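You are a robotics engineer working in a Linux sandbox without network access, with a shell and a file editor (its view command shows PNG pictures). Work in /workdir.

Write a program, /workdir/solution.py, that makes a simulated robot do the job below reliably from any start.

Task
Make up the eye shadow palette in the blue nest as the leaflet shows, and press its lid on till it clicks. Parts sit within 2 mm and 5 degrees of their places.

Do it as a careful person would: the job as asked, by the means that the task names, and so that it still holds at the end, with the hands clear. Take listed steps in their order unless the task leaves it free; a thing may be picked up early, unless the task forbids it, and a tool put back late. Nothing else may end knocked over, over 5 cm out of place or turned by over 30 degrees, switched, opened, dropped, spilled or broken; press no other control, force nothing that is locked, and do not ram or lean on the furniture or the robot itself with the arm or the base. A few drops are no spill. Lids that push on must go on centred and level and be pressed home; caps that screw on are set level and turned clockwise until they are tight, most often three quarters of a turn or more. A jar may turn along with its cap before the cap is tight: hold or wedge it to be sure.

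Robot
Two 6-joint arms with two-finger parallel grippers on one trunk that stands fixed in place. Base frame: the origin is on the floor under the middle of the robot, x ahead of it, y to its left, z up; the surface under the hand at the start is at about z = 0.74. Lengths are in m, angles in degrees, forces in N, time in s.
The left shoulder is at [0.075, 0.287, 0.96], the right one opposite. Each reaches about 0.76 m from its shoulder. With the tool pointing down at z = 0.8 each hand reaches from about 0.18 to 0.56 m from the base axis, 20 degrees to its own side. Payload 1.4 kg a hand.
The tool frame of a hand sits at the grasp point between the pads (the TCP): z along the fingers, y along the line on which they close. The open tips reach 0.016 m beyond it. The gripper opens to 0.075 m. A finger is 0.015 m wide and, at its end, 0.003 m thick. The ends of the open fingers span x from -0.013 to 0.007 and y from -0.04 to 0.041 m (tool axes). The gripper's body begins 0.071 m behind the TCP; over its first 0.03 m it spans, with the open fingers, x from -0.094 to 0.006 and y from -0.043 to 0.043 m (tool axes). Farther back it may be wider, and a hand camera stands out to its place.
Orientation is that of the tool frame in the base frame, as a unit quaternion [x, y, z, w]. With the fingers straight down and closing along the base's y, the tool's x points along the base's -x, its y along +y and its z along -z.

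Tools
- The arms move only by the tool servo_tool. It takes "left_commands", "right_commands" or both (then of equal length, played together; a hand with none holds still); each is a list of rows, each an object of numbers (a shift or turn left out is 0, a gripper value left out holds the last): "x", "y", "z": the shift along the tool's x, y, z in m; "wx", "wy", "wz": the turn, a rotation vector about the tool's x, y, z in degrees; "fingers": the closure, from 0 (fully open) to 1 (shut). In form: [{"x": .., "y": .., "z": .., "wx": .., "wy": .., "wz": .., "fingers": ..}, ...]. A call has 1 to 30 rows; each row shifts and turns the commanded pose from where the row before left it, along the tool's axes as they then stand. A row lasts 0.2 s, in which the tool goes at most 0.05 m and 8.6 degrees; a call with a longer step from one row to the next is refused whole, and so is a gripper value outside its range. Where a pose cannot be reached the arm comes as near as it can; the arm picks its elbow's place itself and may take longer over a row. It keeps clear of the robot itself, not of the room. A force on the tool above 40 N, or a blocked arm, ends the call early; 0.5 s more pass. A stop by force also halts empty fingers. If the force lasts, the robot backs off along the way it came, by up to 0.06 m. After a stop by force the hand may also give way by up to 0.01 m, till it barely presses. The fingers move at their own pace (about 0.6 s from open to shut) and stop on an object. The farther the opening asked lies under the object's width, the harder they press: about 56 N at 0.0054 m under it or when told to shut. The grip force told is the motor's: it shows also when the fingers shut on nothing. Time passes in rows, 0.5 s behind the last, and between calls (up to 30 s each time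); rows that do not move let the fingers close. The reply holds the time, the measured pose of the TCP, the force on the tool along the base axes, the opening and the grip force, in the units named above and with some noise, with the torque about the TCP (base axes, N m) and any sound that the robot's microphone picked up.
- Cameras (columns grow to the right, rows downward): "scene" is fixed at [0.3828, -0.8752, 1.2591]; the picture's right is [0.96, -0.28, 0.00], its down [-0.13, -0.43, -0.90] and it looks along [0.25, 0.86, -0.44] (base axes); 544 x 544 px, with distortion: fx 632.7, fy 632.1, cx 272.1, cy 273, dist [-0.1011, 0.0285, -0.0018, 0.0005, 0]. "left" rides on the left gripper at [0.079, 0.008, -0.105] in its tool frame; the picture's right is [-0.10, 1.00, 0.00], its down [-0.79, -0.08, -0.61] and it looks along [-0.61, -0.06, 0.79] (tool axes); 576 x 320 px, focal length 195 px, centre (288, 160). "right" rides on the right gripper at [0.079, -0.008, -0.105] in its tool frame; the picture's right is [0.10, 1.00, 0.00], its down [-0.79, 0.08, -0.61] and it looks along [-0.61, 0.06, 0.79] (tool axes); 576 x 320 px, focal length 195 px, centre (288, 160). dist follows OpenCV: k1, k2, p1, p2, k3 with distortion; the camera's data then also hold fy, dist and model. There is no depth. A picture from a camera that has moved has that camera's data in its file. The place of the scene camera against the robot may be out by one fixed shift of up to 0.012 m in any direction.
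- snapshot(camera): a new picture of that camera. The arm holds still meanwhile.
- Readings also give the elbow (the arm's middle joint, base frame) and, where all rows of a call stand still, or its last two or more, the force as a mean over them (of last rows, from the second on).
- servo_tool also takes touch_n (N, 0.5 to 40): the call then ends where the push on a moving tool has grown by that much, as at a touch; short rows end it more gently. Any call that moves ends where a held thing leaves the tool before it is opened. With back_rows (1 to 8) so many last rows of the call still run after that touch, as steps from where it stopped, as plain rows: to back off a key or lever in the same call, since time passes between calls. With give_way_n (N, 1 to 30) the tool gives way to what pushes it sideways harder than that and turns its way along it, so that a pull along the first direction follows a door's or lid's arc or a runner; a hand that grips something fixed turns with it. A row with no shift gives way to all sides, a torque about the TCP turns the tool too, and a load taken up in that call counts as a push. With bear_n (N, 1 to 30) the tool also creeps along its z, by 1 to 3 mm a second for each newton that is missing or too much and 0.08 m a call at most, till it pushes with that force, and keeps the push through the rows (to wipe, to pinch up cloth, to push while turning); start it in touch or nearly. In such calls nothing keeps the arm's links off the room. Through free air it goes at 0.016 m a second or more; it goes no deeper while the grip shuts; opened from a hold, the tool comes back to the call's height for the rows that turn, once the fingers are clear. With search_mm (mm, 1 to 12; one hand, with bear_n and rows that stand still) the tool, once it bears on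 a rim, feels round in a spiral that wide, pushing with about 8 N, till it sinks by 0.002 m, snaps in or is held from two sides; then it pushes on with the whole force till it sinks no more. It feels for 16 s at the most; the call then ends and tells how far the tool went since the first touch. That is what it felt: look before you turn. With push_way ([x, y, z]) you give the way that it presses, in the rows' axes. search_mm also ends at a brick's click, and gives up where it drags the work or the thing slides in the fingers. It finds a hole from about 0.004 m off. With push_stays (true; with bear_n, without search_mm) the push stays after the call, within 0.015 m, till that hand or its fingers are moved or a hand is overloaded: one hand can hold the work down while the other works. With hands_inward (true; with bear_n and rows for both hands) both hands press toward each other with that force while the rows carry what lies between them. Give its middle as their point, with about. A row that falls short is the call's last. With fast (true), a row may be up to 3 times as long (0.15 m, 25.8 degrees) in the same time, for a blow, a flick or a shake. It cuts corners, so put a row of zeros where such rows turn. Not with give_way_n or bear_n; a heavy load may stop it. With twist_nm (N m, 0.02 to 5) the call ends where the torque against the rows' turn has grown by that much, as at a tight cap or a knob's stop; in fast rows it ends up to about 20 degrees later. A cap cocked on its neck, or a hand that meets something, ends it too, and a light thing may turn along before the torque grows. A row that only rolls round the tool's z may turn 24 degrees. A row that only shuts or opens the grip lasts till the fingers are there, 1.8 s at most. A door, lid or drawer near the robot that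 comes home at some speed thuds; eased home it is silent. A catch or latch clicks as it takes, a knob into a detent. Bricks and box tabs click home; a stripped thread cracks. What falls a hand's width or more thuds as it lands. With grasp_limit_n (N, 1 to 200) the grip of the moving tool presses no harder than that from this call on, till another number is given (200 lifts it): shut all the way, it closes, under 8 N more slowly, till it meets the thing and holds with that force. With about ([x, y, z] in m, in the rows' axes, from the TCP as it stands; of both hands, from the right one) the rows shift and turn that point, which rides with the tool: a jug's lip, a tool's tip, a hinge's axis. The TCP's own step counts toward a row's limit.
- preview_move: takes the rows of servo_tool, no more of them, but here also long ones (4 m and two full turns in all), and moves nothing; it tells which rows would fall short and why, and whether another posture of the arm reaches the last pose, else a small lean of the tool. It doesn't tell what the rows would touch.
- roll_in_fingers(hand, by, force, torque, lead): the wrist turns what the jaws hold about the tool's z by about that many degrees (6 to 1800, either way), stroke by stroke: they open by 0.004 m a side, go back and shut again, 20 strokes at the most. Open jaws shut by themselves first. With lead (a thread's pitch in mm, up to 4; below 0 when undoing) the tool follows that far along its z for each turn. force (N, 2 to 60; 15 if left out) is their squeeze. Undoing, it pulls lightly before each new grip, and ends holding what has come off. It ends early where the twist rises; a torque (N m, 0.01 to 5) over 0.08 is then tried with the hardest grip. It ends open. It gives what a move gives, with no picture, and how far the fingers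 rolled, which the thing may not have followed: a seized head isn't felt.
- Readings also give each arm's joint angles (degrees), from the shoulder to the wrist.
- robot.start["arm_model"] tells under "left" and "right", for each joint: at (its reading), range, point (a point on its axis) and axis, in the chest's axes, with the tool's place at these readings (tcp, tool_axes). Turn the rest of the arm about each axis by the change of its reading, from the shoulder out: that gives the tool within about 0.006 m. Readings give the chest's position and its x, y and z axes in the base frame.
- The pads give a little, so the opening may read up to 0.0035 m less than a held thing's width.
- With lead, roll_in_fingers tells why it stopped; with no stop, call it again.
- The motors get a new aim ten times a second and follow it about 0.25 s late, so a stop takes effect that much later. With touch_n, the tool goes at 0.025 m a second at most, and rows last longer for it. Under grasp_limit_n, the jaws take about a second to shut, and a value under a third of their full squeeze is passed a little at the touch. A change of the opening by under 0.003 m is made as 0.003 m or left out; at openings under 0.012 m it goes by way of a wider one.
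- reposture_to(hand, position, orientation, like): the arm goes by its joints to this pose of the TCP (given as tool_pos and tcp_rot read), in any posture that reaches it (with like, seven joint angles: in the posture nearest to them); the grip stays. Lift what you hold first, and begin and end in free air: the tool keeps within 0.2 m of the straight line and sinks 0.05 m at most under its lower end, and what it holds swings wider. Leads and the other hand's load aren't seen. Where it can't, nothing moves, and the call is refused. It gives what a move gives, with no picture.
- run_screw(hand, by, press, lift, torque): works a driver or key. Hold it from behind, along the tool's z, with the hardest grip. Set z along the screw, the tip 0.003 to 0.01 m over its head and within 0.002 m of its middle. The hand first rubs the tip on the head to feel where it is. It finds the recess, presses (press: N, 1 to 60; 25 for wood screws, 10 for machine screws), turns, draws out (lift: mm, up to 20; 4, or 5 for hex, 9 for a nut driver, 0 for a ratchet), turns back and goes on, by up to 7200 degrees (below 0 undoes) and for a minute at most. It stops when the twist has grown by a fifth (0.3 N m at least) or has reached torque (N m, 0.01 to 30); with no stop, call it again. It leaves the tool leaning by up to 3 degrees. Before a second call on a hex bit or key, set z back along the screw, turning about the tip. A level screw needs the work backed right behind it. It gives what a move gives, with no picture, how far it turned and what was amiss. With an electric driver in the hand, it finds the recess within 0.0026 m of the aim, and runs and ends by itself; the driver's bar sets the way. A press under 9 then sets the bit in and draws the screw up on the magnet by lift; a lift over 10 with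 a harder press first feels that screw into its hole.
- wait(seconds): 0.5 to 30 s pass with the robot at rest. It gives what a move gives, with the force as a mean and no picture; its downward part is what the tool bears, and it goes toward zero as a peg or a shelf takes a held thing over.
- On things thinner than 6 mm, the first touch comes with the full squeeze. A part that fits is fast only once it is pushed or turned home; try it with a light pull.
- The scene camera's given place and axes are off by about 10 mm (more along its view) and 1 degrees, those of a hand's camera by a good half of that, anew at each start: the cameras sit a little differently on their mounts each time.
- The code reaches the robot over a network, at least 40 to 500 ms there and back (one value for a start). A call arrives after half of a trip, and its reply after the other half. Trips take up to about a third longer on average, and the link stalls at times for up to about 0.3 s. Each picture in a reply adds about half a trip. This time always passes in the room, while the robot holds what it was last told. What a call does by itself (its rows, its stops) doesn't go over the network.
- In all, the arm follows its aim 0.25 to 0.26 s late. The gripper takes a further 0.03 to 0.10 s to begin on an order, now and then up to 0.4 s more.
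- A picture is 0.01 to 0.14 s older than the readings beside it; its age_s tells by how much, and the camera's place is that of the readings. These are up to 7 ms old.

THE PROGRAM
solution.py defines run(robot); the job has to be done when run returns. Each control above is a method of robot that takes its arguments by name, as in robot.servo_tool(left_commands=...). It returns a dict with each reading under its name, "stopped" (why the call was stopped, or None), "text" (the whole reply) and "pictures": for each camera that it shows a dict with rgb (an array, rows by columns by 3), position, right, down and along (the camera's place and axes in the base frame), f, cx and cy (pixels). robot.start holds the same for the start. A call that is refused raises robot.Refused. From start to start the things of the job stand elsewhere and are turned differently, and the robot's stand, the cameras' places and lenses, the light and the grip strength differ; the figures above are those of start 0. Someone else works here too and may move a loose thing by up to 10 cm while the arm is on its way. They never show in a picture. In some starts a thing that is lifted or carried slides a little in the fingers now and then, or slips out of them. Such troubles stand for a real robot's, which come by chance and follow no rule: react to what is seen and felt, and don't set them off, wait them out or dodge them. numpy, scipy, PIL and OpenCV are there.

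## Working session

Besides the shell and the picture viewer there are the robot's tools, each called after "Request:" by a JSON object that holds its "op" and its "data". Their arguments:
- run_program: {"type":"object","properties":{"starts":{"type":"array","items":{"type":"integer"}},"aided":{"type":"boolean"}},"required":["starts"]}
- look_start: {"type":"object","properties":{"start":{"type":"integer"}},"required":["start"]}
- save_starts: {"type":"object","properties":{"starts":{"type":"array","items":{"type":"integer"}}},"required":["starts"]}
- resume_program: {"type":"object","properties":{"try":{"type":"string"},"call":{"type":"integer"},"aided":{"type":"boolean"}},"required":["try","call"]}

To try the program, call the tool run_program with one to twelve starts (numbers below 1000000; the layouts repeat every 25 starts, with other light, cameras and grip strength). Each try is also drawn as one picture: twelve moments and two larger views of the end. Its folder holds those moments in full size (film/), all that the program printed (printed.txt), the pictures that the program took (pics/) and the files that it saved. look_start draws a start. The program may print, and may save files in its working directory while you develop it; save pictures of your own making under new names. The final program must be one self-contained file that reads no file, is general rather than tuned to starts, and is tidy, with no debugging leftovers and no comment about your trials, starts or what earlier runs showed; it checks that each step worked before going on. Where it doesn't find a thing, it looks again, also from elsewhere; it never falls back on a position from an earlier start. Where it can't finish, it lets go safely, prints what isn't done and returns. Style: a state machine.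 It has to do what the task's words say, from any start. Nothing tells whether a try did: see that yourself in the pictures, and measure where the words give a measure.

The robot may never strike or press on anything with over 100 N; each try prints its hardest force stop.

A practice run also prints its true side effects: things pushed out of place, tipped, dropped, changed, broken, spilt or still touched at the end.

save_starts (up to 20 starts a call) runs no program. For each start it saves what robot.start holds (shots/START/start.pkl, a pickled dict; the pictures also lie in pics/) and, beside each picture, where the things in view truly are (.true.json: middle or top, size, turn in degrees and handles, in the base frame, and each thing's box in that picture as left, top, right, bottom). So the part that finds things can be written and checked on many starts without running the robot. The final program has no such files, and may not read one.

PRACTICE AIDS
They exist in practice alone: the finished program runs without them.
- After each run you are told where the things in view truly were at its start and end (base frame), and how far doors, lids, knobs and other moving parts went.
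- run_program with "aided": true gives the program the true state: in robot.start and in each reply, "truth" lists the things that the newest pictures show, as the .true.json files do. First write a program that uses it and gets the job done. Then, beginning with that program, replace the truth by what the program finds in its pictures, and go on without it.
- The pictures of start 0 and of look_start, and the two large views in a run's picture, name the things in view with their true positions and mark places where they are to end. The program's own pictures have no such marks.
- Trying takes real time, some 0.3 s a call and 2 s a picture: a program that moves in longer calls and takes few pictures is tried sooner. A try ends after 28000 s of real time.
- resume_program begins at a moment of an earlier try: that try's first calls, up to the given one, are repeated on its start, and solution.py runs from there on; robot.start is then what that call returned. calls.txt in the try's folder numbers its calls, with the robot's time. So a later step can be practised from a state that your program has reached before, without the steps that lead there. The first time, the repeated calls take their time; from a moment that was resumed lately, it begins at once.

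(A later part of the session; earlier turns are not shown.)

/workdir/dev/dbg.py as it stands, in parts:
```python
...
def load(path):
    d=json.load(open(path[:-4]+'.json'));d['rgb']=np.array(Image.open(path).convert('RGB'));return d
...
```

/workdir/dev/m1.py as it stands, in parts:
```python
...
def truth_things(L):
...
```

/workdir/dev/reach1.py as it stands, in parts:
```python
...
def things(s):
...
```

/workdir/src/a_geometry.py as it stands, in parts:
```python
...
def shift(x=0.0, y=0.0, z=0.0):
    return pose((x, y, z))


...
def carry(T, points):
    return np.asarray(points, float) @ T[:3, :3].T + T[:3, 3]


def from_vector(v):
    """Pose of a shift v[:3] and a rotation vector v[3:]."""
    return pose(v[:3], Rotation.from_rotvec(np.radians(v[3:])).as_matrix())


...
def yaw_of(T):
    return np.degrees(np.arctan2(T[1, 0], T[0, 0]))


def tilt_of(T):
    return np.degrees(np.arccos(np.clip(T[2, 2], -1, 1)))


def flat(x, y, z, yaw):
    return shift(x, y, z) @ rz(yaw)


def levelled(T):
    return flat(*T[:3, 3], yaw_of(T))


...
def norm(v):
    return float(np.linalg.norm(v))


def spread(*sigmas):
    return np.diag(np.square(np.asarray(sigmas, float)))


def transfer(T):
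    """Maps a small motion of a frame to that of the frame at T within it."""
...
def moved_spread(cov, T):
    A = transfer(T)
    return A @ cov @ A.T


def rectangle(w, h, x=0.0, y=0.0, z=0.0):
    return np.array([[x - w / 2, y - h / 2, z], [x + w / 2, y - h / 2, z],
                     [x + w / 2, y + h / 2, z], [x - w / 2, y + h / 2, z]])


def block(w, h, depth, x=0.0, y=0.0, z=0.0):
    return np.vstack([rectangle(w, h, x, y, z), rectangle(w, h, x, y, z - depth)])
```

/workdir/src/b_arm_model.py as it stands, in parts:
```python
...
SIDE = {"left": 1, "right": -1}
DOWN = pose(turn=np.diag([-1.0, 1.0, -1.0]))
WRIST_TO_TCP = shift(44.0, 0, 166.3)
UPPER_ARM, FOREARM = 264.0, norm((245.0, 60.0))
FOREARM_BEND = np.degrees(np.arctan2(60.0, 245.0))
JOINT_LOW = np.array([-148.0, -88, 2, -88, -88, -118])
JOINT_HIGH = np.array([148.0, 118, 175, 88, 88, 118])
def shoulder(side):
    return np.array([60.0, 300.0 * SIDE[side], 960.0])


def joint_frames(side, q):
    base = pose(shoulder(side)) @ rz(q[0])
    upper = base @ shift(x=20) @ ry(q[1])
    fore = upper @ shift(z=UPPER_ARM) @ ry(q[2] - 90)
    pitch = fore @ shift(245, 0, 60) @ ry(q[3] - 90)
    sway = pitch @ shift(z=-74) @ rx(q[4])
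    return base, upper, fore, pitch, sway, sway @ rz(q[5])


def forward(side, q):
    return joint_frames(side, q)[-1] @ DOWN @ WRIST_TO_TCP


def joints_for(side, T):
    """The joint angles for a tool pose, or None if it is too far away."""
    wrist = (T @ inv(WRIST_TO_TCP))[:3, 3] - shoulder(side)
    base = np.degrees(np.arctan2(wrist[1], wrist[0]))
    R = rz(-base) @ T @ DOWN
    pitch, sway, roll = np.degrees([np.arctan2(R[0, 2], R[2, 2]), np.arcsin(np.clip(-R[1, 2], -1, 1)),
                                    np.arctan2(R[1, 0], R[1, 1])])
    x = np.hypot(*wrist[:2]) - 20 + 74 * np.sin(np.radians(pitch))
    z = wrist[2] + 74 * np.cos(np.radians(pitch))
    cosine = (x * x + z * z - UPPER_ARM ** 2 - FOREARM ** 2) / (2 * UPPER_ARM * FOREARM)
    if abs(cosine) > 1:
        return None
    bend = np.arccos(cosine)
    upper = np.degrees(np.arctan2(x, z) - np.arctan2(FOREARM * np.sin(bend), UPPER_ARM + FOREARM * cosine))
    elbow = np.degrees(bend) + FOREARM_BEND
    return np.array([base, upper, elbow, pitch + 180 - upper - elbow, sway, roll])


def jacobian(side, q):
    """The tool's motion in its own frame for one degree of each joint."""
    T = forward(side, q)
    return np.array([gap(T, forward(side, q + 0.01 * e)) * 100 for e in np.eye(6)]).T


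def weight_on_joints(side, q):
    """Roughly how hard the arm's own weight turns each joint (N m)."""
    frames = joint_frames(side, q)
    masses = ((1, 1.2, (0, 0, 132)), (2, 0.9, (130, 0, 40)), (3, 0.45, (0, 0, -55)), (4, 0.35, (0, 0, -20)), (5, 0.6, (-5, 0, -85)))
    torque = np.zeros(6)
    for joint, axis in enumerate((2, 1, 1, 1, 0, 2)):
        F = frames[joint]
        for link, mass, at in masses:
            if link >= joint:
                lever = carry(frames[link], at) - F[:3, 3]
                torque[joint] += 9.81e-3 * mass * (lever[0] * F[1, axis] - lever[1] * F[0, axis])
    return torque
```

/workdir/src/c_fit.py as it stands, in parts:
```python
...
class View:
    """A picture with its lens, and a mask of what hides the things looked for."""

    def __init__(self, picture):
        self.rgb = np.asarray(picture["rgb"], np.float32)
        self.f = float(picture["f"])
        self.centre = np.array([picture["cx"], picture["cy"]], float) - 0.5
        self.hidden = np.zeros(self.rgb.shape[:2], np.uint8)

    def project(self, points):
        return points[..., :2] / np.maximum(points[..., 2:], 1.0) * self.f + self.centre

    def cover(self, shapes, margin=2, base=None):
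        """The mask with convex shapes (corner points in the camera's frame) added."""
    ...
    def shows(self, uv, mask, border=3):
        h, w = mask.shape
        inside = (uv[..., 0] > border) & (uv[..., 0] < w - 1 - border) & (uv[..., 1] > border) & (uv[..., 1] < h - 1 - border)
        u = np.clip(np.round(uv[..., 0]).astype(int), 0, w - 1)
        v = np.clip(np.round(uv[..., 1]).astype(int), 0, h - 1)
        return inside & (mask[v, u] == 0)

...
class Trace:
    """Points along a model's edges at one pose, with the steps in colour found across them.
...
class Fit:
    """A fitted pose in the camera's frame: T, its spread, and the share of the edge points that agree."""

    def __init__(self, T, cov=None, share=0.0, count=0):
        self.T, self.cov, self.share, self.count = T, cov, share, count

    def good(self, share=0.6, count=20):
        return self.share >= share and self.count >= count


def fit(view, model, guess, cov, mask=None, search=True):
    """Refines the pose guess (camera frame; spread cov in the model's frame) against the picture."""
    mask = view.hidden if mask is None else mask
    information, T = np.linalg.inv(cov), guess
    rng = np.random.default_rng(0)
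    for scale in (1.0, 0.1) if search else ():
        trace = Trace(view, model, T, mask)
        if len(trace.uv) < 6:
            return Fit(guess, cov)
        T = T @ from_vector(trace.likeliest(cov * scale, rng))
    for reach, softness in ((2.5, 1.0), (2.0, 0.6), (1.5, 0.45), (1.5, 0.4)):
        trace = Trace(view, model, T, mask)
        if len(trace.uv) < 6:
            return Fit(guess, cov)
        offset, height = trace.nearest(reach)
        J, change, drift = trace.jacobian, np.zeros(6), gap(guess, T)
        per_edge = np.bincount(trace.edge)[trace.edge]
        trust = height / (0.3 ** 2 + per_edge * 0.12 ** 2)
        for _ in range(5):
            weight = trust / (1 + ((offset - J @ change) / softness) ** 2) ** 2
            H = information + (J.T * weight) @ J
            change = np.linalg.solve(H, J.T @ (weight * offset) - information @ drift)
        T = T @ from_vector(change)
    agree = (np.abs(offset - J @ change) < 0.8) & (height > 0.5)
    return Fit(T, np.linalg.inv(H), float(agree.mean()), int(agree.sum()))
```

```bash
cd /workdir
python - <<'E'
s=open('src/b_arm_model.py').read()
s=s[:s.index("def weight_on_joints")].rstrip()+"\n"
s=s.replace('''    """The joint angles for a tool pose, or None if it is too far away."""''','''    """The joint angles for a tool pose; where it is too far away, the elbow comes out straight."""''')
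s=s.replace('''    cosine = (x * x + z * z - UPPER_ARM ** 2 - FOREARM ** 2) / (2 * UPPER_ARM * FOREARM)
    if abs(cosine) > 1:
        return None
''','''    cosine = np.clip((x * x + z * z - UPPER_ARM ** 2 - FOREARM ** 2) / (2 * UPPER_ARM * FOREARM), -1, 1)
''')
a=s.index("def joint_frames");b=s.index("def joints_for")
s=s[:a]+'''def forward(side, q):
    elbow = pose(shoulder(side)) @ rz(q[0]) @ shift(x=20) @ ry(q[1]) @ shift(z=UPPER_ARM)
    wrist = elbow @ ry(q[2] - 90) @ shift(245, 0, 60) @ ry(q[3] - 90) @ shift(z=-74)
    return wrist @ rx(q[4]) @ rz(q[5]) @ DOWN @ WRIST_TO_TCP


'''+s[b:]
s=s.replace("np.array([-148.0, -88, 2, -88, -88, -118])","np.array([-148.0, -88, 18, -88, -88, -118])")
s+='''

def leeway(q):
    """How many degrees the joint nearest to its limit has left."""
    return float(np.minimum(q - JOINT_LOW, JOINT_HIGH - q).min())


def sweep(side, q0, q1):
    """Joint angles that carry the tool round the shoulder, at an even height and tilt."""
    ends = []
    for q in (q0, q1):
        T, heading = forward(side, q), q[0] + q[5]
        x, y, z = T[:3, 3] - shoulder(side)
        ends.append((np.array([np.degrees(np.arctan2(y, x)), np.hypot(x, y), z, heading]), pose(turn=(rz(-heading) @ T)[:3, :3])))
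    (start, tilt), (end, last_tilt) = ends
    count = int(np.ceil(max(np.abs(q1 - q0).max() / 6, 1)))
    path = []
    for share in np.arange(1, count) / count:
        bearing, radius, z, heading = start + share * (end - start)
        turn = rz(heading - bearing) @ tilt @ from_vector(share * gap(tilt, last_tilt))
        nearer = (joints_for(side, pose(shoulder(side)) @ rz(bearing) @ shift(r, 0, z) @ turn) for r in np.arange(radius, 150, -5))
        path.append(next((q for q in nearer if q[2] > min(q0[2], q1[2], 35) - 1), q0 + share * (q1 - q0)))
    return [np.clip(q, JOINT_LOW, JOINT_HIGH) for q in path] + [q1]
'''
open('src/b_arm_model.py','w').write(s)

s=open('src/c_fit.py').read()
s=s.replace('''    def __init__(self, picture):
        self.rgb = np.asarray(picture["rgb"], np.float32)
''','''    def __init__(self, picture, balance=1.0):
        self.rgb = (picture["rgb"] * balance).astype(np.float32)
''')
s=s.replace('''    """A fitted pose in the camera's frame: T, its spread, and the share of the edge points that agree."""

    def __init__(self, T, cov=None, share=0.0, count=0):
        self.T, self.cov, self.share, self.count = T, cov, share, count
''','''    """A fitted pose T in the camera's frame, and the share and count of the edge points that agree.

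    What the picture alone says of a change d from the guess costs d.information.d / 2 - pull.d.
    """

    def __init__(self, T, cov, share=0.0, count=0, information=None, pull=None):
        self.T, self.cov, self.share, self.count = T, cov, share, count
        self.information, self.pull = information, pull
''')
s=s.replace("return Fit(T, np.linalg.inv(H), float(agree.mean()), int(agree.sum()))","return Fit(T, np.linalg.inv(H), float(agree.mean()), int(agree.sum()), H - information, H @ gap(guess, T))")
open('src/c_fit.py','w').write(s)
E
cp src/d_models.py dev/d_models_G.py.txt
cat > src/d_models.py <<'E'

# ---------------------------------------------------------------- what the things look like
# Every thing's frame sits in the middle of its top, with x along its length and z up.
# A model gives the edges that show from a place of the eye in that frame.

BRIGHT = np.ones(3) / 3
BLUISH = np.array([-1.0, 0.0, 1.0])
SHADES = {"cream": (237, 221, 198), "pink": (229, 155, 169), "gold": (230, 172, 74),
          "brown": (149, 96, 69), "purple": (127, 88, 169), "green": (108, 172, 122)}
COLUMNS = {shade: 26.0 * (k - 2.5) for k, shade in enumerate(SHADES)}
POCKET_Y, STRIP_Y, WELL_Y, GROOVE_Y = 7.9, -38.7, 6.95, -15.65


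def outline(corners, weights):
    """Edges round a polygon whose corners run anticlockwise; weights rise toward its inside."""
    return [(corners[k - 1], corners[k], weights) for k in range(len(corners))]


def faces_eye(a, b, eye):
    return (b[1] - a[1]) * (eye[0] - a[0]) - (b[0] - a[0]) * (eye[1] - a[1]) > 0


def far_edges(corners, eye, weights):
    return [e for e in outline(corners, weights) if not faces_eye(e[0], e[1], eye)]


def near_edges(corners, eye, weights):
    return [e for e in outline(corners, weights) if faces_eye(e[0], e[1], eye)]


def nest_model(eye):
    edges = far_edges(rectangle(220, 110), eye, BLUISH / 30) + near_edges(rectangle(220, 110), eye, BRIGHT / 14)
    edges += near_edges(rectangle(220, 110, z=-14.5), eye, BLUISH / 20)
    edges += far_edges(rectangle(171.7, 57.7, y=POCKET_Y), eye, -BRIGHT / 14)
    edges += outline(rectangle(162.8, 21.45, y=STRIP_Y), np.array([0.6, 0.4, 0.0]) / 40)
    for shade, x in COLUMNS.items():
        step = np.array(SHADES[shade]) - 243.0
        edges += outline(rectangle(20.8, 15.85, x, STRIP_Y), 3.5 * step / (step @ step))
    return edges


def case_model(eye):
    edges = far_edges(rectangle(169.8, 55.7), eye, -BRIGHT / 25) + near_edges(rectangle(169.8, 55.7, z=-8.9), eye, -BRIGHT / 25)
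    return edges + far_edges(rectangle(164.2, 50.1), eye, -BRIGHT / 12) + far_edges(rectangle(164.2, 50.1, z=-5.55), eye, BRIGHT / 12)


def insert_model(eye):
    edges = outline(rectangle(162.55, 48.65), BRIGHT / 25)
    for recess in [(22.4, 27.3, x, WELL_Y) for x in COLUMNS.values()] + [(92.1, 9.5, 0, GROOVE_Y)]:
        edges += far_edges(rectangle(*recess), eye, -BRIGHT / 20)
    return edges


def lid_model(eye):
    return outline(rectangle(170, 55.8), -BLUISH / 30) + outline(rectangle(163.1, 48.9), BLUISH / 30)


def pan_model(shade):
    brightness = np.mean(SHADES[shade])
    tint = np.array(SHADES[shade]) - brightness
    bleed = (brightness - 150) / 80
    top = rectangle(19.8 + bleed, 24.8 + bleed)
    weights = 2.5 * tint / (tint @ tint)
    return lambda eye: far_edges(top, eye, weights) + near_edges(top - (0, 0, 0.35), eye, weights)


def applicator_model(eye):
    edges = []
    for x0, x1, width, weights in ((-29.1, 29.1, 7.0, -BRIGHT / 25), (30, 41.3, 7.6, -BLUISH / 25), (-41.3, -30, 7.6, -BLUISH / 25)):
        for a, b in (((x0, -width / 2), (x1, -width / 2)), ((x1, width / 2), (x0, width / 2))):
            z = -4.85 if faces_eye(a, b, eye) else -0.8
            edges.append(((*a, z), (*b, z), weights))
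    for end in (1, -1):
        z = -4.1 if end * eye[0] > 44.35 else -0.7
        edges.append(((end * 44.35, -end * 2.6, z), (end * 44.35, end * 2.6, z), -BLUISH / 25))
        edges.append(((end * 29.1, end * 3, -0.3), (end * 29.1, -end * 3, -0.3), -BLUISH / 25))
    return edges


def ramp(value, zero, one):
    return np.clip((value - zero) / (one - zero), 0, 1)


def warmth(rgb):
    return (rgb[..., 0] - rgb[..., 2]) / (rgb[..., 0] + rgb[..., 2] + 20)


def likeness_to(shade):
    def likeness(rgb):
        ratio = np.log((rgb + 10) / (np.array(SHADES[shade]) + 10.0))
        level = ratio.mean(-1)
        tint = np.linalg.norm(ratio - level[..., None], axis=-1)
        return np.exp(-0.5 * (tint / (0.06 if shade == "cream" else 0.16)) ** 2 - 0.5 * (level / 0.25) ** 2)
    return likeness


class Kind:
    """A kind of thing: its looks, where it is laid out, where it belongs and how it is taken.

    likeness tells from 0 to 1 how much a colour is like the thing's; stand is the height of its top as it is
    laid out; seat is its pose on its host, sink how deep it goes into the host, and bite how far the
    fingertips reach below its top.
    """

    def __init__(self, size, model, likeness, stand, host=None, seat=None, sink=0.0, bite=0.0, reversible=True):
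        self.length, self.width, self.height = size
        self.model, self.likeness, self.stand = model, likeness, stand
        self.host, self.seat, self.sink, self.bite = host, seat, sink, bite
        self.turns = (0, 180) if reversible else (0,)
        self.corners = block(*size)
        self.small = self.length < 30


KINDS = {
    "nest": Kind((220, 110, 16), nest_model, lambda rgb: ramp(warmth(rgb), -0.15, -0.26), 756, reversible=False),
    "case": Kind((170, 56, 10), case_model, lambda rgb: ramp(rgb.mean(-1), 110, 60), 762, "nest", shift(0, POCKET_Y, 6), 4, 5.5),
    "insert": Kind((162.6, 48.6, 10), insert_model, lambda rgb: ramp(rgb.mean(-1), 165, 225), 762, "case", shift(z=4.2), 5.8, 5, False),
    **{shade: Kind((21, 26, 7), pan_model(shade), likeness_to(shade), 760, "insert", shift(x, WELL_Y, 3.5), 3.5, 4)
       for shade, x in COLUMNS.items()},
    "applicator": Kind((89, 7, 7), applicator_model, lambda rgb: ramp(rgb.mean(-1), 120, 70), 759.7, "insert", shift(0, GROOVE_Y, 3.5), 3.5, 4),
    "lid": Kind((170, 56, 10.7), lid_model, lambda rgb: ramp(warmth(rgb), 0.06, 0.22), 762.7, "case", shift(z=10.7), 0, 6),
}
PARTS = list(KINDS)[1:]
TABLE = 740.0

# The hand: its camera, and the outline of a finger by which the camera's true place is found.
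MOUNTS = {"left": shift(79.4, 7.9, -104.7) @ rz(95.61) @ rx(-37.74),
          "right": shift(79.4, -7.9, -104.7) @ rz(84.39) @ rx(-37.74)}
FINGER_BACK = np.array([(5.1, 2.66, 15.3), (5.3, 4.38, 5.0), (5.1, 6.65, -7.1), (5.6, 7.54, -13.15), (5.5, 14.29, -29.0), (5.6, 21.78, -47.0)])
FINGER_FACE = np.array([(3.0, 0.2, 15.1), (-6.3, 0.3, 15.3), (-10.95, 0.2, 9.1), (-18.0, 0.2, 1.25), (-32.0, 1.14, -14.15), (-44.0, 1.9, -27.65)])
TIP = shift(z=15.8)
WIDEST = 75.0


def fingers_model(opening):
    edges = []
    for side in (1, -1):
        back, face = (p * (1, side, 1) + (0, side * opening / 2, 0) for p in (FINGER_BACK, FINGER_FACE))
        edges += [(a, b, side * BRIGHT / 25) for a, b in zip(back, back[1:])]
        edges += [(a, b, -side * BRIGHT / 25) for a, b in zip(face, face[1:])]
    return lambda eye: edges


def gripper_shapes(opening):
    """Convex pieces of the fingers and the gripper's body, in the tool's frame."""
    tip = [(5, 0, 16), (5, 2.7, 16), (-6.5, 0, 16), (5.5, 7.6, -13), (5, 0, -13), (-31, 0, -13)]
    root = [(5.5, 7.6, -13), (5, 0, -13), (-31, 0, -13), (5.5, 23, -49), (5.5, 27, -62), (5, 0, -62), (-70, 2, -58)]
    shapes = [np.array(piece) * (1, side, 1) + (0, side * opening / 2, 0) for side in (1, -1) for piece in (tip, root)]
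    return shapes + [block(100, opening + 56, 40, x=-44, z=-54)]
E
cat > src/e_world.py <<'E'

# ---------------------------------------------------------------- where everything is

JOINT_ERROR = spread(1.5, 1.5, 2.0, 2.5, 2.5, 3.5)
POSTURE_ERROR = spread(1.3, 1.3, 1.3, 0.3, 0.3, 0.3)
SLACK = spread(0.25, 0.25, 0.25, 0.08, 0.08, 0.08)


def along_ray(T, sigma):
    """A spread, in the frame T of a thing before the camera, along the line of sight."""
    ray = np.r_[T[:3, :3].T @ T[:3, 3] / norm(T[:3, 3]), 0, 0, 0]
    return sigma ** 2 * np.outer(ray, ray)


def evidence(kind, found):
    """What a fit tells, allowing for a small thing's apparent size being a poor guide to its distance."""
    doubt = along_ray(found.T, 2.5 if kind.small else 0.4) + spread(0.05, 0.05, 0.05, 0.05, 0.05, 0.05)
    soften = np.linalg.inv(np.eye(6) + found.information @ doubt)
    return soften @ found.information, soften @ found.pull


class World:
    """A Kalman filter over the errors of the arms' readings and the poses of the things.

    An arm has an offset in each joint, and a further error of its tool that changes with its posture.
    A thing that lies in the nest is kept in the nest's frame, any other in the base frame.
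    """

    def __init__(self):
        keys = [(side, what) for side in SIDE for what in ("joints", "tool")] + list(KINDS)
        self.slot = {key: slice(6 * k, 6 * k + 6) for k, key in enumerate(keys)}
        self.cov = np.zeros((6 * len(keys),) * 2)
        self.errors = {key: np.zeros(6) for key in keys[:4]}
        self.poses, self.nested = {}, set()
        for side in SIDE:
            self.loosen((side, "joints"), JOINT_ERROR)
            self.loosen((side, "tool"), POSTURE_ERROR)

    def tool(self, side, q):
        return forward(side, q + self.errors[side, "joints"]) @ from_vector(self.errors[side, "tool"])

    def joints(self, side, tool):
        """The readings at which the tool truly has this pose."""
        return joints_for(side, tool @ inv(from_vector(self.errors[side, "tool"]))) - self.errors[side, "joints"]

    def pose(self, name):
        return self.poses["nest"] @ self.poses[name] if name in self.nested else self.poses[name]

    def seat(self, name):
        return self.pose(KINDS[name].host) @ KINDS[name].seat

    def spread_of(self, name):
        return self.cov[self.slot[name], self.slot[name]]

    def loosen(self, key, cov, keep=1.0):
        slot = self.slot[key]
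        self.cov[slot] *= keep
        self.cov[:, slot] *= keep
        self.cov[slot, slot] += cov

    def put(self, name, T, cov, nested=False):
        self.forget(name)
        self.loosen(name, cov)
        self.poses[name] = inv(self.poses["nest"]) @ T if nested else T
        if nested:
            self.nested.add(name)

    def forget(self, name):
        self.loosen(name, 0, keep=0)
        self.poses.pop(name, None)
        self.nested.discard(name)

    def arm_moved(self, side, degrees):
        keep = np.exp(-degrees / 60)
        self.errors[side, "tool"] *= keep
        self.loosen((side, "tool"), (1 - keep ** 2) * POSTURE_ERROR + min(degrees, 1) * SLACK, keep)

    def sensitivity(self, side, q, name):
        """How the thing's pose, as that hand sees it, changes with the filter's state."""
        H = np.zeros((6, len(self.cov)))
        H[:, self.slot[name]] = np.eye(6)
        if name in self.nested:
            H[:, self.slot["nest"]] = transfer(self.poses[name])
        by_tool = -transfer(inv(self.tool(side, q)) @ self.pose(name))
        H[:, self.slot[side, "tool"]] = by_tool
        H[:, self.slot[side, "joints"]] = by_tool @ jacobian(side, q + self.errors[side, "joints"])
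        return H

    def update(self, H, information, pull):
        gain = self.cov @ H.T @ np.linalg.inv(np.eye(6) + information @ H @ self.cov @ H.T)
        change = gain @ pull
        self.cov -= gain @ information @ H @ self.cov
        self.cov = (self.cov + self.cov.T) / 2
        for key in self.errors:
            self.errors[key] += change[self.slot[key]]
        for name in self.poses:
            self.poses[name] = self.poses[name] @ from_vector(change[self.slot[name]])

    def lay_level(self, name, z, sigma):
        """Takes it as known that the thing lies level with its top at z (in the frame it is kept in)."""
        T = self.poses[name]
        H = np.zeros((6, len(self.cov)))
        H[:, self.slot[name]] = np.eye(6)
        information = np.diag([0, 0, sigma ** -2, 100, 100, 0])
        self.update(H, information, information @ gap(T, flat(T[0, 3], T[1, 3], z, yaw_of(T))))
E
cat > src/f_arm.py <<'E'

# ---------------------------------------------------------------- moving an arm

STICTION = np.array([0.08, 0.2, 0.11, 0.11, 0.13, 0.11])
TRAVEL_HEIGHT = 803.0


class Stuck(Exception):
    """The job cannot go on."""


class Arm:
    """Moves one hand to true poses, and takes its pictures."""

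    def __init__(self, robot, world, side):
        self.robot, self.world, self.side = robot, world, side
        self.mount, self.balance = MOUNTS[side], np.ones(3)
        self.q = self.reply = self.opening = None
        self.read(robot.start)
        self.anchor()

    @property
    def tool(self):
        return self.world.tool(self.side, self.q)

    @property
    def camera(self):
        return self.tool @ self.mount

    def note(self, T):
        q = joints_for(self.side, T)
        if self.q is not None:
            self.world.arm_moved(self.side, norm(q - self.q))
        self.q = q

    def read(self, reply):
        turn = Rotation.from_quat(reply[self.side + "_tcp_rot"]).as_matrix()
        self.note(pose(1000 * np.array(reply[self.side + "_tool_pos"]), turn))
        self.reply, self.opening = reply, 1000 * reply[self.side + "_gripper_width"]

    def anchor(self):
        """Takes the commanded pose to be where the arm stands."""
        self.command = self.aim = self.q
        self.way, self.touching = np.zeros(6), False

    def send(self, rows, **options):
        """Plays rows; tells whether all of them ran."""
        for k in range(0, len(rows), 30):
            self.read(self.robot.servo_tool(**{self.side + "_commands": rows[k:k + 30]}, **options))
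            if self.reply["stopped"]:
                self.anchor()
                return False
        return True

    def follow(self, path, step=30.0, opening=None, touch=False, **options):
        """Goes through joint angles, making up for most of the last move's error and for stiction."""
        lag = self.command - self.aim + (0 if self.touching else 0.7 * (self.aim - self.q)) - STICTION * self.way
        rows, before = [], self.aim if self.touching else self.q
        for q in path:
            self.way = np.where(np.abs(q - before) > 0.03, np.sign(q - before), self.way)
            command = np.clip(q + lag + STICTION * self.way, JOINT_LOW - 1, JOINT_HIGH + 1)
            move = gap(forward(self.side, self.command), forward(self.side, command))
            count = int(np.ceil(max(norm(move[:3]) / step, norm(move[3:]) / 7.5, 1)))
            poses = [forward(self.side, c) for c in np.linspace(self.command, command, count + 1)]
            for A, B in zip(poses, poses[1:]):
                row = gap(A, B) * (0.001, 0.001, 0.001, 1, 1, 1)
                rows.append(dict(zip(("x", "y", "z", "wx", "wy", "wz"), row.tolist())))
            self.command, before = command, q
        if opening is not None:
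            rows[0]["fingers"] = 1 - min(opening / WIDEST, 1)
        self.aim, self.touching = path[-1], touch
        return self.send(rows + [{}, {}], **options)

    def joints(self, target):
        return self.world.joints(self.side, target)

    def reaches(self, target, margin=1.0):
        return leeway(self.joints(target)) > margin

    def go(self, *targets, step=8.0, **options):
        """Short, straight moves."""
        return self.follow([np.clip(self.joints(T), JOINT_LOW, JOINT_HIGH) for T in targets], step, **options)

    def travel(self, target, **options):
        """Goes up to a safe height, across, and down to the target."""
        def raised(T):
            return shift(z=max(0.0, TRAVEL_HEIGHT - (T @ TIP)[2, 3])) @ T

        move = gap(self.tool, target)
        if norm((target - self.tool)[:2, 3]) < 15 and norm(move[3:]) < 8:
            return self.go(target, step=15, **options)
        up, over, end = (np.clip(self.joints(T), JOINT_LOW, JOINT_HIGH) for T in (raised(self.tool), raised(target), target))
        path = [up, up] if norm(up - self.q) > 0.3 else []
        path += sweep(self.side, up, over) + ([over, end] if norm(end - over) > 0.3 else [])
        return self.follow(path, **options)

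    def set_fingers(self, opening, **options):
        return self.send([{"fingers": 1 - min(opening / WIDEST, 1)}, {}], **options)

    def look(self):
        picture = self.robot.snapshot(camera=self.side)["pictures"][self.side]
        axes = Rotation.from_matrix(np.array([picture["right"], picture["down"], picture["along"]]).T).as_matrix()
        self.note(pose(1000 * np.array(picture["position"]), axes) @ inv(MOUNTS[self.side]))
        view = View(picture, self.balance)
        view.hidden = view.cover([carry(inv(self.mount), shape) for shape in gripper_shapes(self.opening)])
        return view

    def calibrate(self, view):
        """Finds the camera's place from the fingers' outline and its colour cast from the table."""
        guess = inv(MOUNTS[self.side])
        found = fit(view, fingers_model(self.opening), guess, moved_spread(spread(4, 4, 7, 0.4, 0.4, 0.4), guess), 0 * view.hidden)
        if not found.good(0.8, 60):
            return False
        self.mount = inv(found.T)
        colours, shown = from_above(view, self.camera, TABLE)
        plain = colours[shown & (np.abs(warmth(colours)) < 0.15)]
        table = np.median(plain[plain.sum(1) >= np.median(plain.sum(1))], axis=0)
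        self.balance = self.balance * 195 / table
        return True
E
cat > src/g_find.py <<'E'

# ---------------------------------------------------------------- finding things on the table

CELL = 2.0
AREA_X, AREA_Y = np.arange(150, 720, CELL), np.arange(-600, 640, CELL)


def from_above(view, camera, z):
    """The picture laid out on the level z over the working area, and which cells it shows."""
    points = carry(inv(camera), np.stack(np.broadcast_arrays(AREA_X[:, None], AREA_Y[None, :], z), -1))
    uv = view.project(points)
    near = (points[..., 2] > 40) & (np.linalg.norm(points, axis=-1) < 2.2 * (camera[2, 3] - z))
    return view.colours(uv), view.shows(uv, view.hidden) & near


def stencil(name, yaw):
    """Weights that sum a likeness over the thing's shape, less that over its surroundings."""
    kind = KINDS[name]
    length = 58 if name == "applicator" else kind.length
    reach = int(np.hypot(length, kind.width) / 2 / CELL) + 6
    x, y = CELL * np.mgrid[-reach:reach + 1, -reach:reach + 1]
    c, s = np.cos(np.radians(yaw)), np.sin(np.radians(yaw))
    beyond = np.maximum(np.abs(c * x + s * y) - length / 2, np.abs(c * y - s * x) - kind.width / 2)
    if name == "lid":
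        inside, outside = np.abs(beyond + 2) < 4, (beyond < -9) | ((beyond > 5) & (beyond < 10))
    else:
        inside, outside = beyond <= 0, (beyond > 2) & (beyond < 9)
    return (inside / inside.sum() - outside / outside.sum()).astype(np.float32)


def candidates(view, camera, name, count=4):
    """Poses in the base frame at which the picture looks like the thing, the likeliest first."""
    kind = KINDS[name]
    colours, shown = from_above(view, camera, kind.stand)
    likeness = (kind.likeness(colours) * shown).astype(np.float32)
    yaws = np.arange(0, 180, 10.0 if kind.small else 5.0)
    scores = np.array([cv2.filter2D(likeness, -1, stencil(name, yaw), borderType=cv2.BORDER_CONSTANT) for yaw in yaws])
    best = scores.max(0)
    for _ in range(count):
        i, j = np.unravel_index(best.argmax(), best.shape)
        if best[i, j] < 0.1:
            return
        yield flat(AREA_X[i], AREA_Y[j], kind.stand, yaws[scores[:, i, j].argmax()])
        best[max(i - 12, 0):i + 13, max(j - 12, 0):j + 13] = 0


def colour_of(view, T):
    uv = view.project(carry(T, np.vstack([rectangle(12, 15), rectangle(5, 6)])))
    return np.median(view.colours(uv[None])[0], axis=0)


def has_shade(view, T, shade):
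    colour = colour_of(view, T)
    return max(SHADES, key=lambda other: likeness_to(other)(colour)) == shade and likeness_to(shade)(colour) > 0.02


def detect(view, camera, name, mask):
    """The guess and the fit of the thing anywhere in the picture, or None."""
    kind, best = KINDS[name], None
    turns = (0, 90) if kind.small else (0,) if len(kind.turns) > 1 else (0, 180)
    for candidate in candidates(view, camera, name):
        for turn in turns:
            guess = inv(camera) @ candidate @ rz(turn)
            cov = spread(2, 2, 1, 3, 3, 8) if kind.small else spread(7, 3, 1, 3, 3, 3)
            found = fit(view, kind.model, guess, cov + along_ray(guess, 8 if kind.small else 12), mask)
            whole = len(Trace(view, kind.model, found.T, 0 * mask).uv) if found.count else 0
            enough = found.good(0.8, 14) and has_shade(view, found.T, name) if kind.small else found.good(0.6, 30)
            if enough and found.count > 0.5 * whole and (best is None or found.share > best[1].share):
                best = guess, found
        if best and best[1].share > 0.75:
            break
    return best
E
cd dev && cat > t_find.py <<'E'
from dbg import *
from m1 import truth_things
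class R: pass
for s in(3,9,17):
    L=pickle.load(open(f'/workdir/runs/008_start{s}/log.pkl','rb'));W=truth_things(L)
    for tag,h,r,o in L:
        if tag!='survey': continue
        rb=R();rb.start=r;rb.snapshot=lambda camera:o
        a=Arm(rb,World(),h);print(s,h,a.calibrate(a.look()),a.balance);v=a.look();t0=time.time()
        for n in KINDS:
            d=detect(v,a.camera,n,v.hidden)
            if d: print('  ',n,round(d[1].share,2),d[1].count,gap(W[n],a.camera@d[1].T).round(0))
        print(time.time()-t0)
E
sed -i 's/^MODELS=.*/MODELS={k:v.model for k,v in KINDS.items()}/' m1.py; python t_find.py
```

```text
3 left True [1.09 1.16 1.24]
   nest 0.9 399 [ 4.  0. -6. -2. -2. -1.]
   case 0.86 235 [ -2.   9.  -2.  -2.  -2. 179.]
   insert 0.98 162 [-1.  7.  5.  3.  1. -1.]
   cream 0.95 20 [-244. -207.   -0.   -7.   -1. -130.]
   pink 0.89 17 [-196. -107.   -1.   -7.   -4. -133.]
   gold 0.88 15 [-341.  -93.   -5.   -7.   -2. -132.]
   applicator 0.93 55 [-317. -106.    1.   -1.   -0.  139.]
2.645679235458374
3 right True [0.97 0.99 1.03]
   nest 0.81 325 [  6. -20. -11.  -3.   1.  -3.]
   cream 1.0 19 [-209. -192.   -3.    1.   -0. -130.]
   gold 1.0 15 [ 12.  -1.   7.  -3.  -2. 177.]
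2.854635715484619
9 left True [0.94 0.91 0.94]
   case 0.82 209 [  1.  -0.   1.  -3.  -2. 176.]
   insert 0.95 148 [ 7. -1.  5.  1. -1. -4.]
   brown 1.0 14 [-210. -168.    0.    4.    5.  128.]
3.2027485370635986
9 right True [1.02 1.01 1.03]
   nest 0.86 358 [ -6. -10.   6.  -1.  -1.  -3.]
   applicator 0.81 42 [-292.  -83.  -10.    1.   -0. -141.]
2.926807403564453
17 left True [0.98 0.97 1.  ]
   nest 0.98 485 [ -7.   5. -11.   3.  -1.  -3.]
   case 0.91 274 [ -6.  10.   2.   3.  -2. 178.]
   insert 0.97 166 [-2.  9.  7.  2.  1. -2.]
   cream 0.96 27 [-356. -252.    1.    5.   -0.  150.]
   pink 1.0 16 [-47. -29.   3.   4.   2. 172.]
   applicator 0.87 33 [-178.  -12.    2.    1.   -2.  -96.]
2.6129937171936035
17 right True [0.92 0.96 1.02]
   cream 1.0 22 [-330. -257.   -5.    3.   -3.  152.]
   pink 1.0 19 [-245. -152.   -1.    5.  -12. -112.]
   applicator 0.84 32 [-235.   23.    6.   -1.    2. -117.]
3.356715202331543
```

```bash
cd /workdir && python - <<'E'
s=open('src/g_find.py').read()
s=s.replace("def from_above(view, camera, z):","def from_above(view, camera, z, mask):").replace("view.shows(uv, view.hidden) & near","view.shows(uv, mask) & near")
s=s.replace("def candidates(view, camera, name, count=4):","def candidates(view, camera, name, mask, count=4):").replace("from_above(view, camera, kind.stand)","from_above(view, camera, kind.stand, mask)").replace("candidates(view, camera, name):","candidates(view, camera, name, mask):")
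a=s.index("def colour_of");b=s.index("def detect")
s=s[:a]+'''def colour_at(view, T, points):
    return np.median(view.colours(view.project(carry(T, points))[None])[0], axis=0)


def has_colours(view, T, name):
    """Whether a pan or the applicator shows its own colours at this pose."""
    if name in SHADES:
        colour = colour_at(view, T, np.vstack([rectangle(12, 15), rectangle(5, 6)]))
        return max(SHADES, key=lambda shade: likeness_to(shade)(colour)) == name and likeness_to(name)(colour) > 0.02
    if name == "applicator":
        tips = [colour_at(view, T, rectangle(6, 2, x, z=-1)) for x in (-36, 36)]
        return all(0.07 < warmth(tip) < 0.3 and tip.mean() > 120 for tip in tips)
    return True


'''+s[b:]
s=s.replace('''enough = found.good(0.8, 14) and has_shade(view, found.T, name) if kind.small else found.good(0.6, 30)
            if enough and found.count > 0.5 * whole and''','''enough = found.good(0.8, 14) if kind.small else found.good(0.6, 30)
            if enough and found.count > 0.5 * whole and has_colours(view, found.T, name) and''')
open('src/g_find.py','w').write(s)
s=open('src/f_arm.py').read()
s=s.replace("from_above(view, self.camera, TABLE)","from_above(view, self.camera, TABLE, view.hidden)")
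open('src/f_arm.py','w').write(s)
E
cat > src/h_plan.py <<'E'

# ---------------------------------------------------------------- choosing grips and viewpoints


def strain(arm, tool):
    """A cost for working at this tool pose: nothing with room in all joints, endless if out of reach."""
    room = min(leeway(arm.joints(shift(z=up) @ tool)) for up in (0, 30))
    return np.inf if room < 4 else max(0.0, 18 - room) ** 2 / 10


class Grip:
    """A way to hold a part: the tool's pose in the part's frame, and what speaks against it."""

    def __init__(self, kind, heading, lean, cant=0.0, along=0.0):
        self.span = kind.width if heading % 180 == 0 else kind.length
        self.cant = cant
        depth = max(kind.bite, 3 + self.span / 2 * abs(np.sin(np.radians(cant)))) - 5.5 * abs(np.sin(np.radians(lean)))
        self.tool = shift(along, 0, -depth) @ rz(heading) @ DOWN @ rx(cant) @ ry(-lean) @ inv(TIP)
        self.cost = lean ** 2 / 60 + along ** 2 / 60 + abs(cant) * 2 + cant ** 2 / 4 + (3 if heading % 180 else 0)


def grips_for(name):
    kind = KINDS[name]
    headings = (0, 90, 180, 270) if kind.small else (0, 180)
    cants = (0, 3, -3, 6, -6, 9, -9, 12, -12, 15, -15, 18, -18) if name == "lid" else (0, 3, -3, 6, -6) if kind.length > 100 else (0,)
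    places = (0, 12, -12, 24, -24) if kind.length > 100 else (0,)
    grips = itertools.product(headings, (0, -8, 8, 16, 22, 28, 34), cants, places)
    return sorted((Grip(kind, *grip) for grip in grips), key=lambda grip: grip.cost)


def options(arms, name, T):
    """Each arm and grip by which the part can be held at the pose T, with its cost."""
    costs = ((grip.cost + strain(arm, T @ grip.tool), arm, grip) for arm in arms for grip in grips_for(name))
    return sorted((option for option in costs if option[0] < np.inf), key=lambda option: option[0])


def best_carry(picks, goals):
    """The cheapest of the picks that also reaches one of the goals: (cost, arm, grip, goal)."""
    best = (np.inf, None, None, None)
    for cost, arm, grip in picks:
        if cost >= best[0]:
            break
        for goal in goals:
            total = cost + strain(arm, goal @ grip.tool)
            if total < best[0]:
                best = (total, arm, grip, goal)
    return best


def vantage(arm, point, distance, heading):
    """A tool pose from which the hand's camera sees the point clear of the fingers, or None."""
    best = (np.inf, None)
    ray = np.array([0, -0.38, 1]) * distance / norm((0.38, 1))
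    for turn, lean in itertools.product(range(-180, 180, 20), (0, -12, 12, 24)):
        tool = rz(heading + turn) @ DOWN @ ry(-lean)
        tool[:3, 3] = point - carry(tool @ arm.mount, ray)
        clear = tool[0, 3] > 230 and (tool @ TIP)[2, 3] > TRAVEL_HEIGHT - 10
        cost = strain(arm, tool) + turn ** 2 / 900 + lean ** 2 / 100 if clear else np.inf
        if cost < best[0]:
            best = (cost, tool)
    return best[1]
E
cat > src/i_job.py <<'E'

# ---------------------------------------------------------------- the job

SQUEEZE = 25.0
SURVEY = (("left", 440, 20), ("left", 530, 340), ("right", 440, -20), ("right", 540, -320))
IN_SEAT = spread(0.6, 0.6, 0.3, 0.2, 0.2, 0.4)


class Job:
    """The state machine. Each state does one step, checks it and returns the next state."""

    def __init__(self, robot):
        self.robot, self.world = robot, World()
        self.arms = {side: Arm(robot, self.world, side) for side in SIDE}
        self.done = []
        self.part = self.arm = self.grip = self.goal = None
        self.held = self.held_cov = self.taken = None
        self.levelled = set()

    # ------------------------------------------------------------ seeing

    def mask_for(self, arm, view, name):
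        """What hides the thing from this hand: the gripper, what it holds, and higher things."""
        world, eye = self.world, inv(arm.camera)
        top = world.pose(name)[2, 3] if name in world.poses else -np.inf
        others = [other for other in world.poses if other not in (name, "lid", "nest") and world.pose(other)[2, 3] > top + 2]
        shapes = [carry(eye @ world.pose(other), KINDS[other].corners) for other in others]
        if name not in world.poses and name in SHADES and "nest" in world.poses:
            shapes.append(carry(eye @ world.pose("nest"), rectangle(180, 36, y=STRIP_Y)))
        if self.held is not None and arm is self.arm and self.part != "lid":
            shapes.append(carry(inv(arm.mount) @ self.held, KINDS[self.part].corners))
        return view.cover([shape for shape in shapes if shape[:, 2].min() > 10], 1)

    def track(self, arm, view, name):
        """Refines a known thing's pose from the picture; tells whether it showed there."""
        world, kind = self.world, KINDS[name]
        guess = inv(arm.camera) @ world.pose(name)
        if guess[2, 3] < 30 or norm(guess[:3, 3]) > 400:
            return False
        H = world.sensitivity(arm.side, arm.q, name)
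        cov = H @ world.cov @ H.T * 2 + spread(0.7, 0.7, 0.7, 0.4, 0.4, 0.5)
        found = fit(view, kind.model, guess, cov, self.mask_for(arm, view, name))
        self.trace(arm, view, name, guess, found)
        if not (found.good(0.6, 10) if kind.length < 100 else found.good(0.5, 30)):
            return False
        world.update(H, *evidence(kind, found))
        self.settle(name)
        return True

    def trace(self, *what):
        pass

    def settle(self, name):
        """Once a thing's height is well known, pins it to the stand or the floor it evidently lies on."""
        world, kind = self.world, KINDS[name]
        T = world.pose(name)
        if name in self.levelled or name in world.nested or world.spread_of(name)[2, 2] > 2.6 ** 2 or tilt_of(T) > 5:
            return
        for z, sigma in ((kind.stand, 0.2), (TABLE + 1.5 + kind.height, 1.5)):
            if abs(T[2, 3] - z) < 4.5:
                world.lay_level(name, z, sigma)
                self.levelled.add(name)
                return

    def discover(self, arm, view, name):
        world = self.world
        sighting = detect(view, arm.camera, name, self.mask_for(arm, view, name))
        if sighting is None:
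            return False
        guess, found = sighting
        self.levelled.discard(name)
        world.put(name, arm.camera @ guess, spread(50, 50, 0.1, 0.05, 0.05, 30) if name == "nest" else spread(50, 50, 7, 4, 4, 30))
        world.update(world.sensitivity(arm.side, arm.q, name), *evidence(KINDS[name], found))
        self.trace(arm, view, name, guess, found)
        return True

    def observe(self, arm, names=None):
        """Takes a picture and refines the known things in it; gives the picture and those that showed."""
        view = arm.look()
        known = [name for name in KINDS if name in self.world.poses and (names is None or name in names)]
        return view, {name for name in known if self.track(arm, view, name)}

    def look_at(self, arm, point, distance, heading):
        tool = vantage(arm, point, distance, heading)
        if tool is not None:
            self.make_room(arm)
            arm.travel(tool, opening=WIDEST if self.held is None else None)
        return tool is not None

    def make_room(self, arm):
        for other in self.arms.values():
            park = flat(270, SIDE[other.side] * 380, 950, 0) @ DOWN
            if other is not arm and norm((other.tool - park)[:3, 3]) > 60:
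                other.travel(park, step=45)

    def see_held(self, view):
        """Refines the part's pose in the hand; tells whether it is still there."""
        kind, eye = KINDS[self.part], inv(self.arm.mount)
        guess = eye @ self.taken
        found = fit(view, kind.model, guess, self.held_cov * 2 + spread(0.5, 0.5, 0.5, 0.5, 0.5, 0.5))
        self.trace(self.arm, view, "held", guess, found)
        if not found.good(0.5, 8):
            return False
        information, pull = evidence(kind, found)
        self.held = self.taken @ from_vector(np.linalg.solve(np.linalg.inv(self.held_cov) + information, pull))
        return True

    # ------------------------------------------------------------ states

    def survey(self):
        for side, x, y in SURVEY:
            arm = self.arms[side]
            self.look_at(arm, (x, y, 760), 300, -SIDE[side] * 80)
            if arm.mount is MOUNTS[side] and not arm.calibrate(arm.look()):
                raise Stuck("the fingers do not show in the hand's camera")
            view, _ = self.observe(arm)
            for name in KINDS:
                if name not in self.world.poses:
                    self.discover(arm, view, name)
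        return self.choose

    def choose(self):
        self.part = next((name for name in PARTS if name not in self.done), None)
        if self.part is None:
            return None
        world = self.world
        picks = options(self.arms.values(), self.part, levelled(world.pose(self.part)))
        cost, self.arm, self.grip, goal = best_carry(picks, [world.seat(self.part) @ rz(turn) for turn in KINDS[self.part].turns])
        if self.arm is None:
            raise Stuck("no way to carry the " + self.part)
        print(self.part, self.arm.side, round(cost, 1))
        return self.approach

    def approach(self):
        arm, world, part = self.arm, self.world, self.part
        self.make_room(arm)
        opening = min(self.grip.span + 13, WIDEST)
        arm.travel(shift(z=40) @ levelled(world.pose(part)) @ self.grip.tool, opening=opening)
        for height in (14, 5, 0):
            if part not in self.observe(arm)[1]:
                raise Stuck("lost the " + part)
            arm.go(shift(z=height) @ levelled(world.pose(part)) @ self.grip.tool)
        for _ in range(4):
            self.observe(arm)
            target = levelled(world.pose(part)) @ self.grip.tool
            error = (arm.tool @ TIP - target @ TIP)[:3, 3]
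            if norm(error[:2]) < 1.3 and abs(error[2]) < 0.7:
                break
            arm.go(target)
        return self.grasp

    def grasp(self):
        arm, world, part = self.arm, self.world, self.part
        lying = inv(arm.tool) @ world.pose(part)
        arm.send([{"fingers": 1.0}, {}], grasp_limit_n=SQUEEZE)
        print("  width", arm.opening, arm.reply[arm.side + "_grasp_force"])
        lying[1, 3] = 0
        self.held = self.taken = lying
        self.held_cov = moved_spread(spread(0.8, 0.3, 0.8, 1, 1, 1), pose(turn=lying[:3, :3]))
        start = world.pose(part)
        world.forget(part)
        self.see_held(arm.look())
        arm.go(shift(z=8) @ arm.tool, shift(z=30) @ arm.tool)
        if not self.see_held(arm.look()):
            raise Stuck("dropped the " + part)
        return self.bring

    def over_seat(self, height):
        """The tool pose that holds the part's foot this high over the rim of its seat."""
        return shift(z=KINDS[self.part].sink + height) @ levelled(self.world.seat(self.part)) @ rz(self.goal) @ inv(self.held)

    def seat_error(self):
        return gap(levelled(self.world.seat(self.part)), self.arm.tool @ self.held @ rz(-self.goal))

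    def sight(self):
        view, seen = self.observe(self.arm, ["nest"] + self.done)
        if not self.see_held(view):
            print("  held part not seen")
        if "nest" not in seen:
            raise Stuck("lost the nest")

    def bring(self):
        arm, kind = self.arm, KINDS[self.part]
        self.goal = min(kind.turns, key=lambda turn: strain(arm, self.world.seat(self.part) @ rz(turn) @ inv(self.held)))
        arm.travel(self.over_seat(30), step=22)
        for height in (12, 6, 4, 2):
            self.sight()
            arm.go(self.over_seat(height))
        return self.insert

    def insert(self):
        arm, kind = self.arm, KINDS[self.part]
        for attempt in range(8):
            self.sight()
            print("  above", self.seat_error())
            arm.go(self.over_seat(-kind.sink - 1), touch=True)
            self.sight()
            error = self.seat_error()
            print("  down ", error, arm.reply[arm.side + "_force"])
            if error[2] < max(kind.sink - 1.7, 1.5):
                return self.release
            for height in (5, 3.5, 2):
                arm.go(self.over_seat(height))
        raise Stuck("the " + self.part + " does not go in")

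    def release(self):
        arm, world, part = self.arm, self.world, self.part
        arm.set_fingers(self.grip.span + 4)
        self.held = None
        arm.go(shift(z=10) @ arm.tool, shift(z=30) @ arm.tool)
        world.put(part, world.seat(part), spread(1, 1, 1.5, 3, 3, 2), nested=True)
        arm.set_fingers(WIDEST)
        self.observe(arm)
        print("  lies ", gap(world.seat(part), world.pose(part)))
        self.done.append(part)
        return self.choose


def run(robot):
    job = Job(robot)
    state = job.survey
    try:
        while state:
            state = state()
    except Stuck as reason:
        print("Not done:", reason)
E
cat > dev/tail.py <<'E'

# ---- dev tail
import pickle as _pk, traceback as _tb
np.set_printoptions(precision=1, suppress=True, linewidth=170)
_LOG = []
_look = Arm.look
def _l(self):
    v = _look(self); _LOG.append(dict(side=self.side, rgb=np.clip(v.rgb, 0, 255).astype('u1'), hidden=v.hidden, cam=self.camera, mount=self.mount, q=self.q, opening=self.opening, fits=[], state=_STATE[0], truth=_TRUTH[0], call=_N[0])); return v
Arm.look = _l
_STATE = ['']; _TRUTH = [None]; _N = [0]
def _trace(self, arm, view, name, guess, found):
    _LOG[-1]['fits'].append((name, self.part if name == 'held' else name, guess, found.T, found.share, found.count, found.cov))
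Job.trace = _trace
class _R:
    def __init__(s, r): s._r = r; s.start = r.start; s.Refused = r.Refused
    def __getattr__(s, n):
        def f(**k):
            o = getattr(s._r, n)(**k); _N[0] += 1
            if n == 'snapshot': _TRUTH[0] = [t for t in o.get('truth', []) if 'palette' in t['name'] or 'shadow' in t['name']]
            if o.get('stopped'): print('   STOP', _N[0], o['stopped'])
            for line in o.get('text', '').split('\n'):
                if 'sound' in line.lower() or 'heard' in line.lower(): print('   SOUND', _N[0], line)
            return o
        return f
def _wrap(name):
    fn = getattr(Job, name)
    def g(self, *a):
        _STATE[0] = name + ' ' + str(self.part); print('[%s c%d p%d]' % (_STATE[0], _N[0], len(_LOG))); return fn(self, *a)
    setattr(Job, name, g)
import inspect as _in
_src = list(Job.__dict__)
for _n in _src[_src.index('survey'):]:
    if callable(Job.__dict__[_n]) and _n in STATES_: _wrap(_n)
_run = run
def run(robot):
    try: _run(_R(robot))
    except Exception: print(_tb.format_exc())
    _pk.dump(_LOG, open('log.pkl', 'wb'))
E
cat > dev/build.sh <<'E'
#!/bin/bash
# build.sh [final]  : concatenates src into solution.py (with dev tail unless final)
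cd /workdir
if [ "$1" = final ]; then cat src/*.py | grep -v 'self.trace(' | python dev/strip.py > solution.py
else (cat src/*.py; echo "STATES_='survey choose approach grasp bring insert release inspect press finish search stage put_aside draw_nearer check give_up'.split()"; cat dev/tail.py; [ -n "$1" ] && cat "$1") > solution.py; fi
python -c "import ast;ast.parse(open('solution.py').read())"
E
chmod +x dev/build.sh; dev/build.sh
```

```text
(no output)
```

Request:
{"op": "run_program", "data": {"starts": [3], "aided": true}}

```text
start 3: the program ran to its end; ended at 45 s after 25 calls; force stops 0; side effects: palette case is still touched; picture: runs/012_start3/film.png
truly, at the start (base frame, m): palette nest middle [0.439, -0.026, 0.748], turned 49.0 degrees; palette case middle [0.413, 0.27, 0.757], turned -70.0 degrees; palette insert middle [0.496, 0.3, 0.757], turned -70.0 degrees; eye shadow pan middle [0.619, -0.268, 0.756], turned -93.0 degrees; eye shadow pan middle [0.616, -0.336, 0.756], turned -93.0 degrees; eye shadow pan middle [0.613, -0.403, 0.756], turned -93.0 degrees; eye shadow pan middle [0.54, -0.264, 0.756], turned -93.0 degrees; eye shadow pan middle [0.536, -0.332, 0.756], turned -93.0 degrees; eye shadow pan middle [0.533, -0.4, 0.756], turned -93.0 degrees; shadow applicator middle [0.451, -0.328, 0.756], turned -93.0 degrees; palette lid middle [0.579, 0.331, 0.757], turned -70.0 degrees; yellow t-shirt middle [0.31, -0.686, 0.775], its own corners (two of the hem, then the upper outer ends) [[0.305, -0.767, 0.742], [0.287, -0.691, 0.741], [0.408, -0.67, 0.741], [0.237, -0.747, 0.743]], the middle of its top edge [0.362, -0.594, 0.742], 17% lying open; first palette tray middle [0.496, 0.3, 0.75], turned -70.0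 degrees; second palette tray middle [0.531, -0.332, 0.746], turned -93.0 degrees
truly, at the end (base frame, m): palette nest middle [0.439, -0.026, 0.748], turned 49.0 degrees; palette case middle [0.412, 0.271, 0.785], turned -71.0 degrees; palette insert middle [0.496, 0.3, 0.757], turned -70.0 degrees; eye shadow pan middle [0.619, -0.268, 0.756], turned -93.0 degrees; eye shadow pan middle [0.616, -0.336, 0.756], turned -93.0 degrees; eye shadow pan middle [0.613, -0.403, 0.756], turned -93.0 degrees; eye shadow pan middle [0.54, -0.264, 0.756], turned -93.0 degrees; eye shadow pan middle [0.536, -0.332, 0.756], turned -93.0 degrees; eye shadow pan middle [0.533, -0.4, 0.756], turned -93.0 degrees; shadow applicator middle [0.451, -0.328, 0.756], turned -93.0 degrees; palette lid middle [0.579, 0.331, 0.757], turned -70.0 degrees; first palette tray middle [0.496, 0.3, 0.75], turned -70.0 degrees; second palette tray middle [0.531, -0.332, 0.746], turned -93.0 degrees; yellow t-shirt middle [0.31, -0.686, 0.775], its own corners (two of the hem, then the upper outer ends) [[0.305, -0.767, 0.742], [0.287, -0.691, 0.741], [0.408, -0.67, 0.741], [0.237, -0.747, 0.743]], the middle of its top edge [0.362, -0.594, 0.742], 17% lying open
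[survey None c0 p0]
[choose None c12 p6]
case left 0.0
[approach case c12 p6]
[grasp case c21 p10]
  width 55.7 23.1
Not done: dropped the case
```

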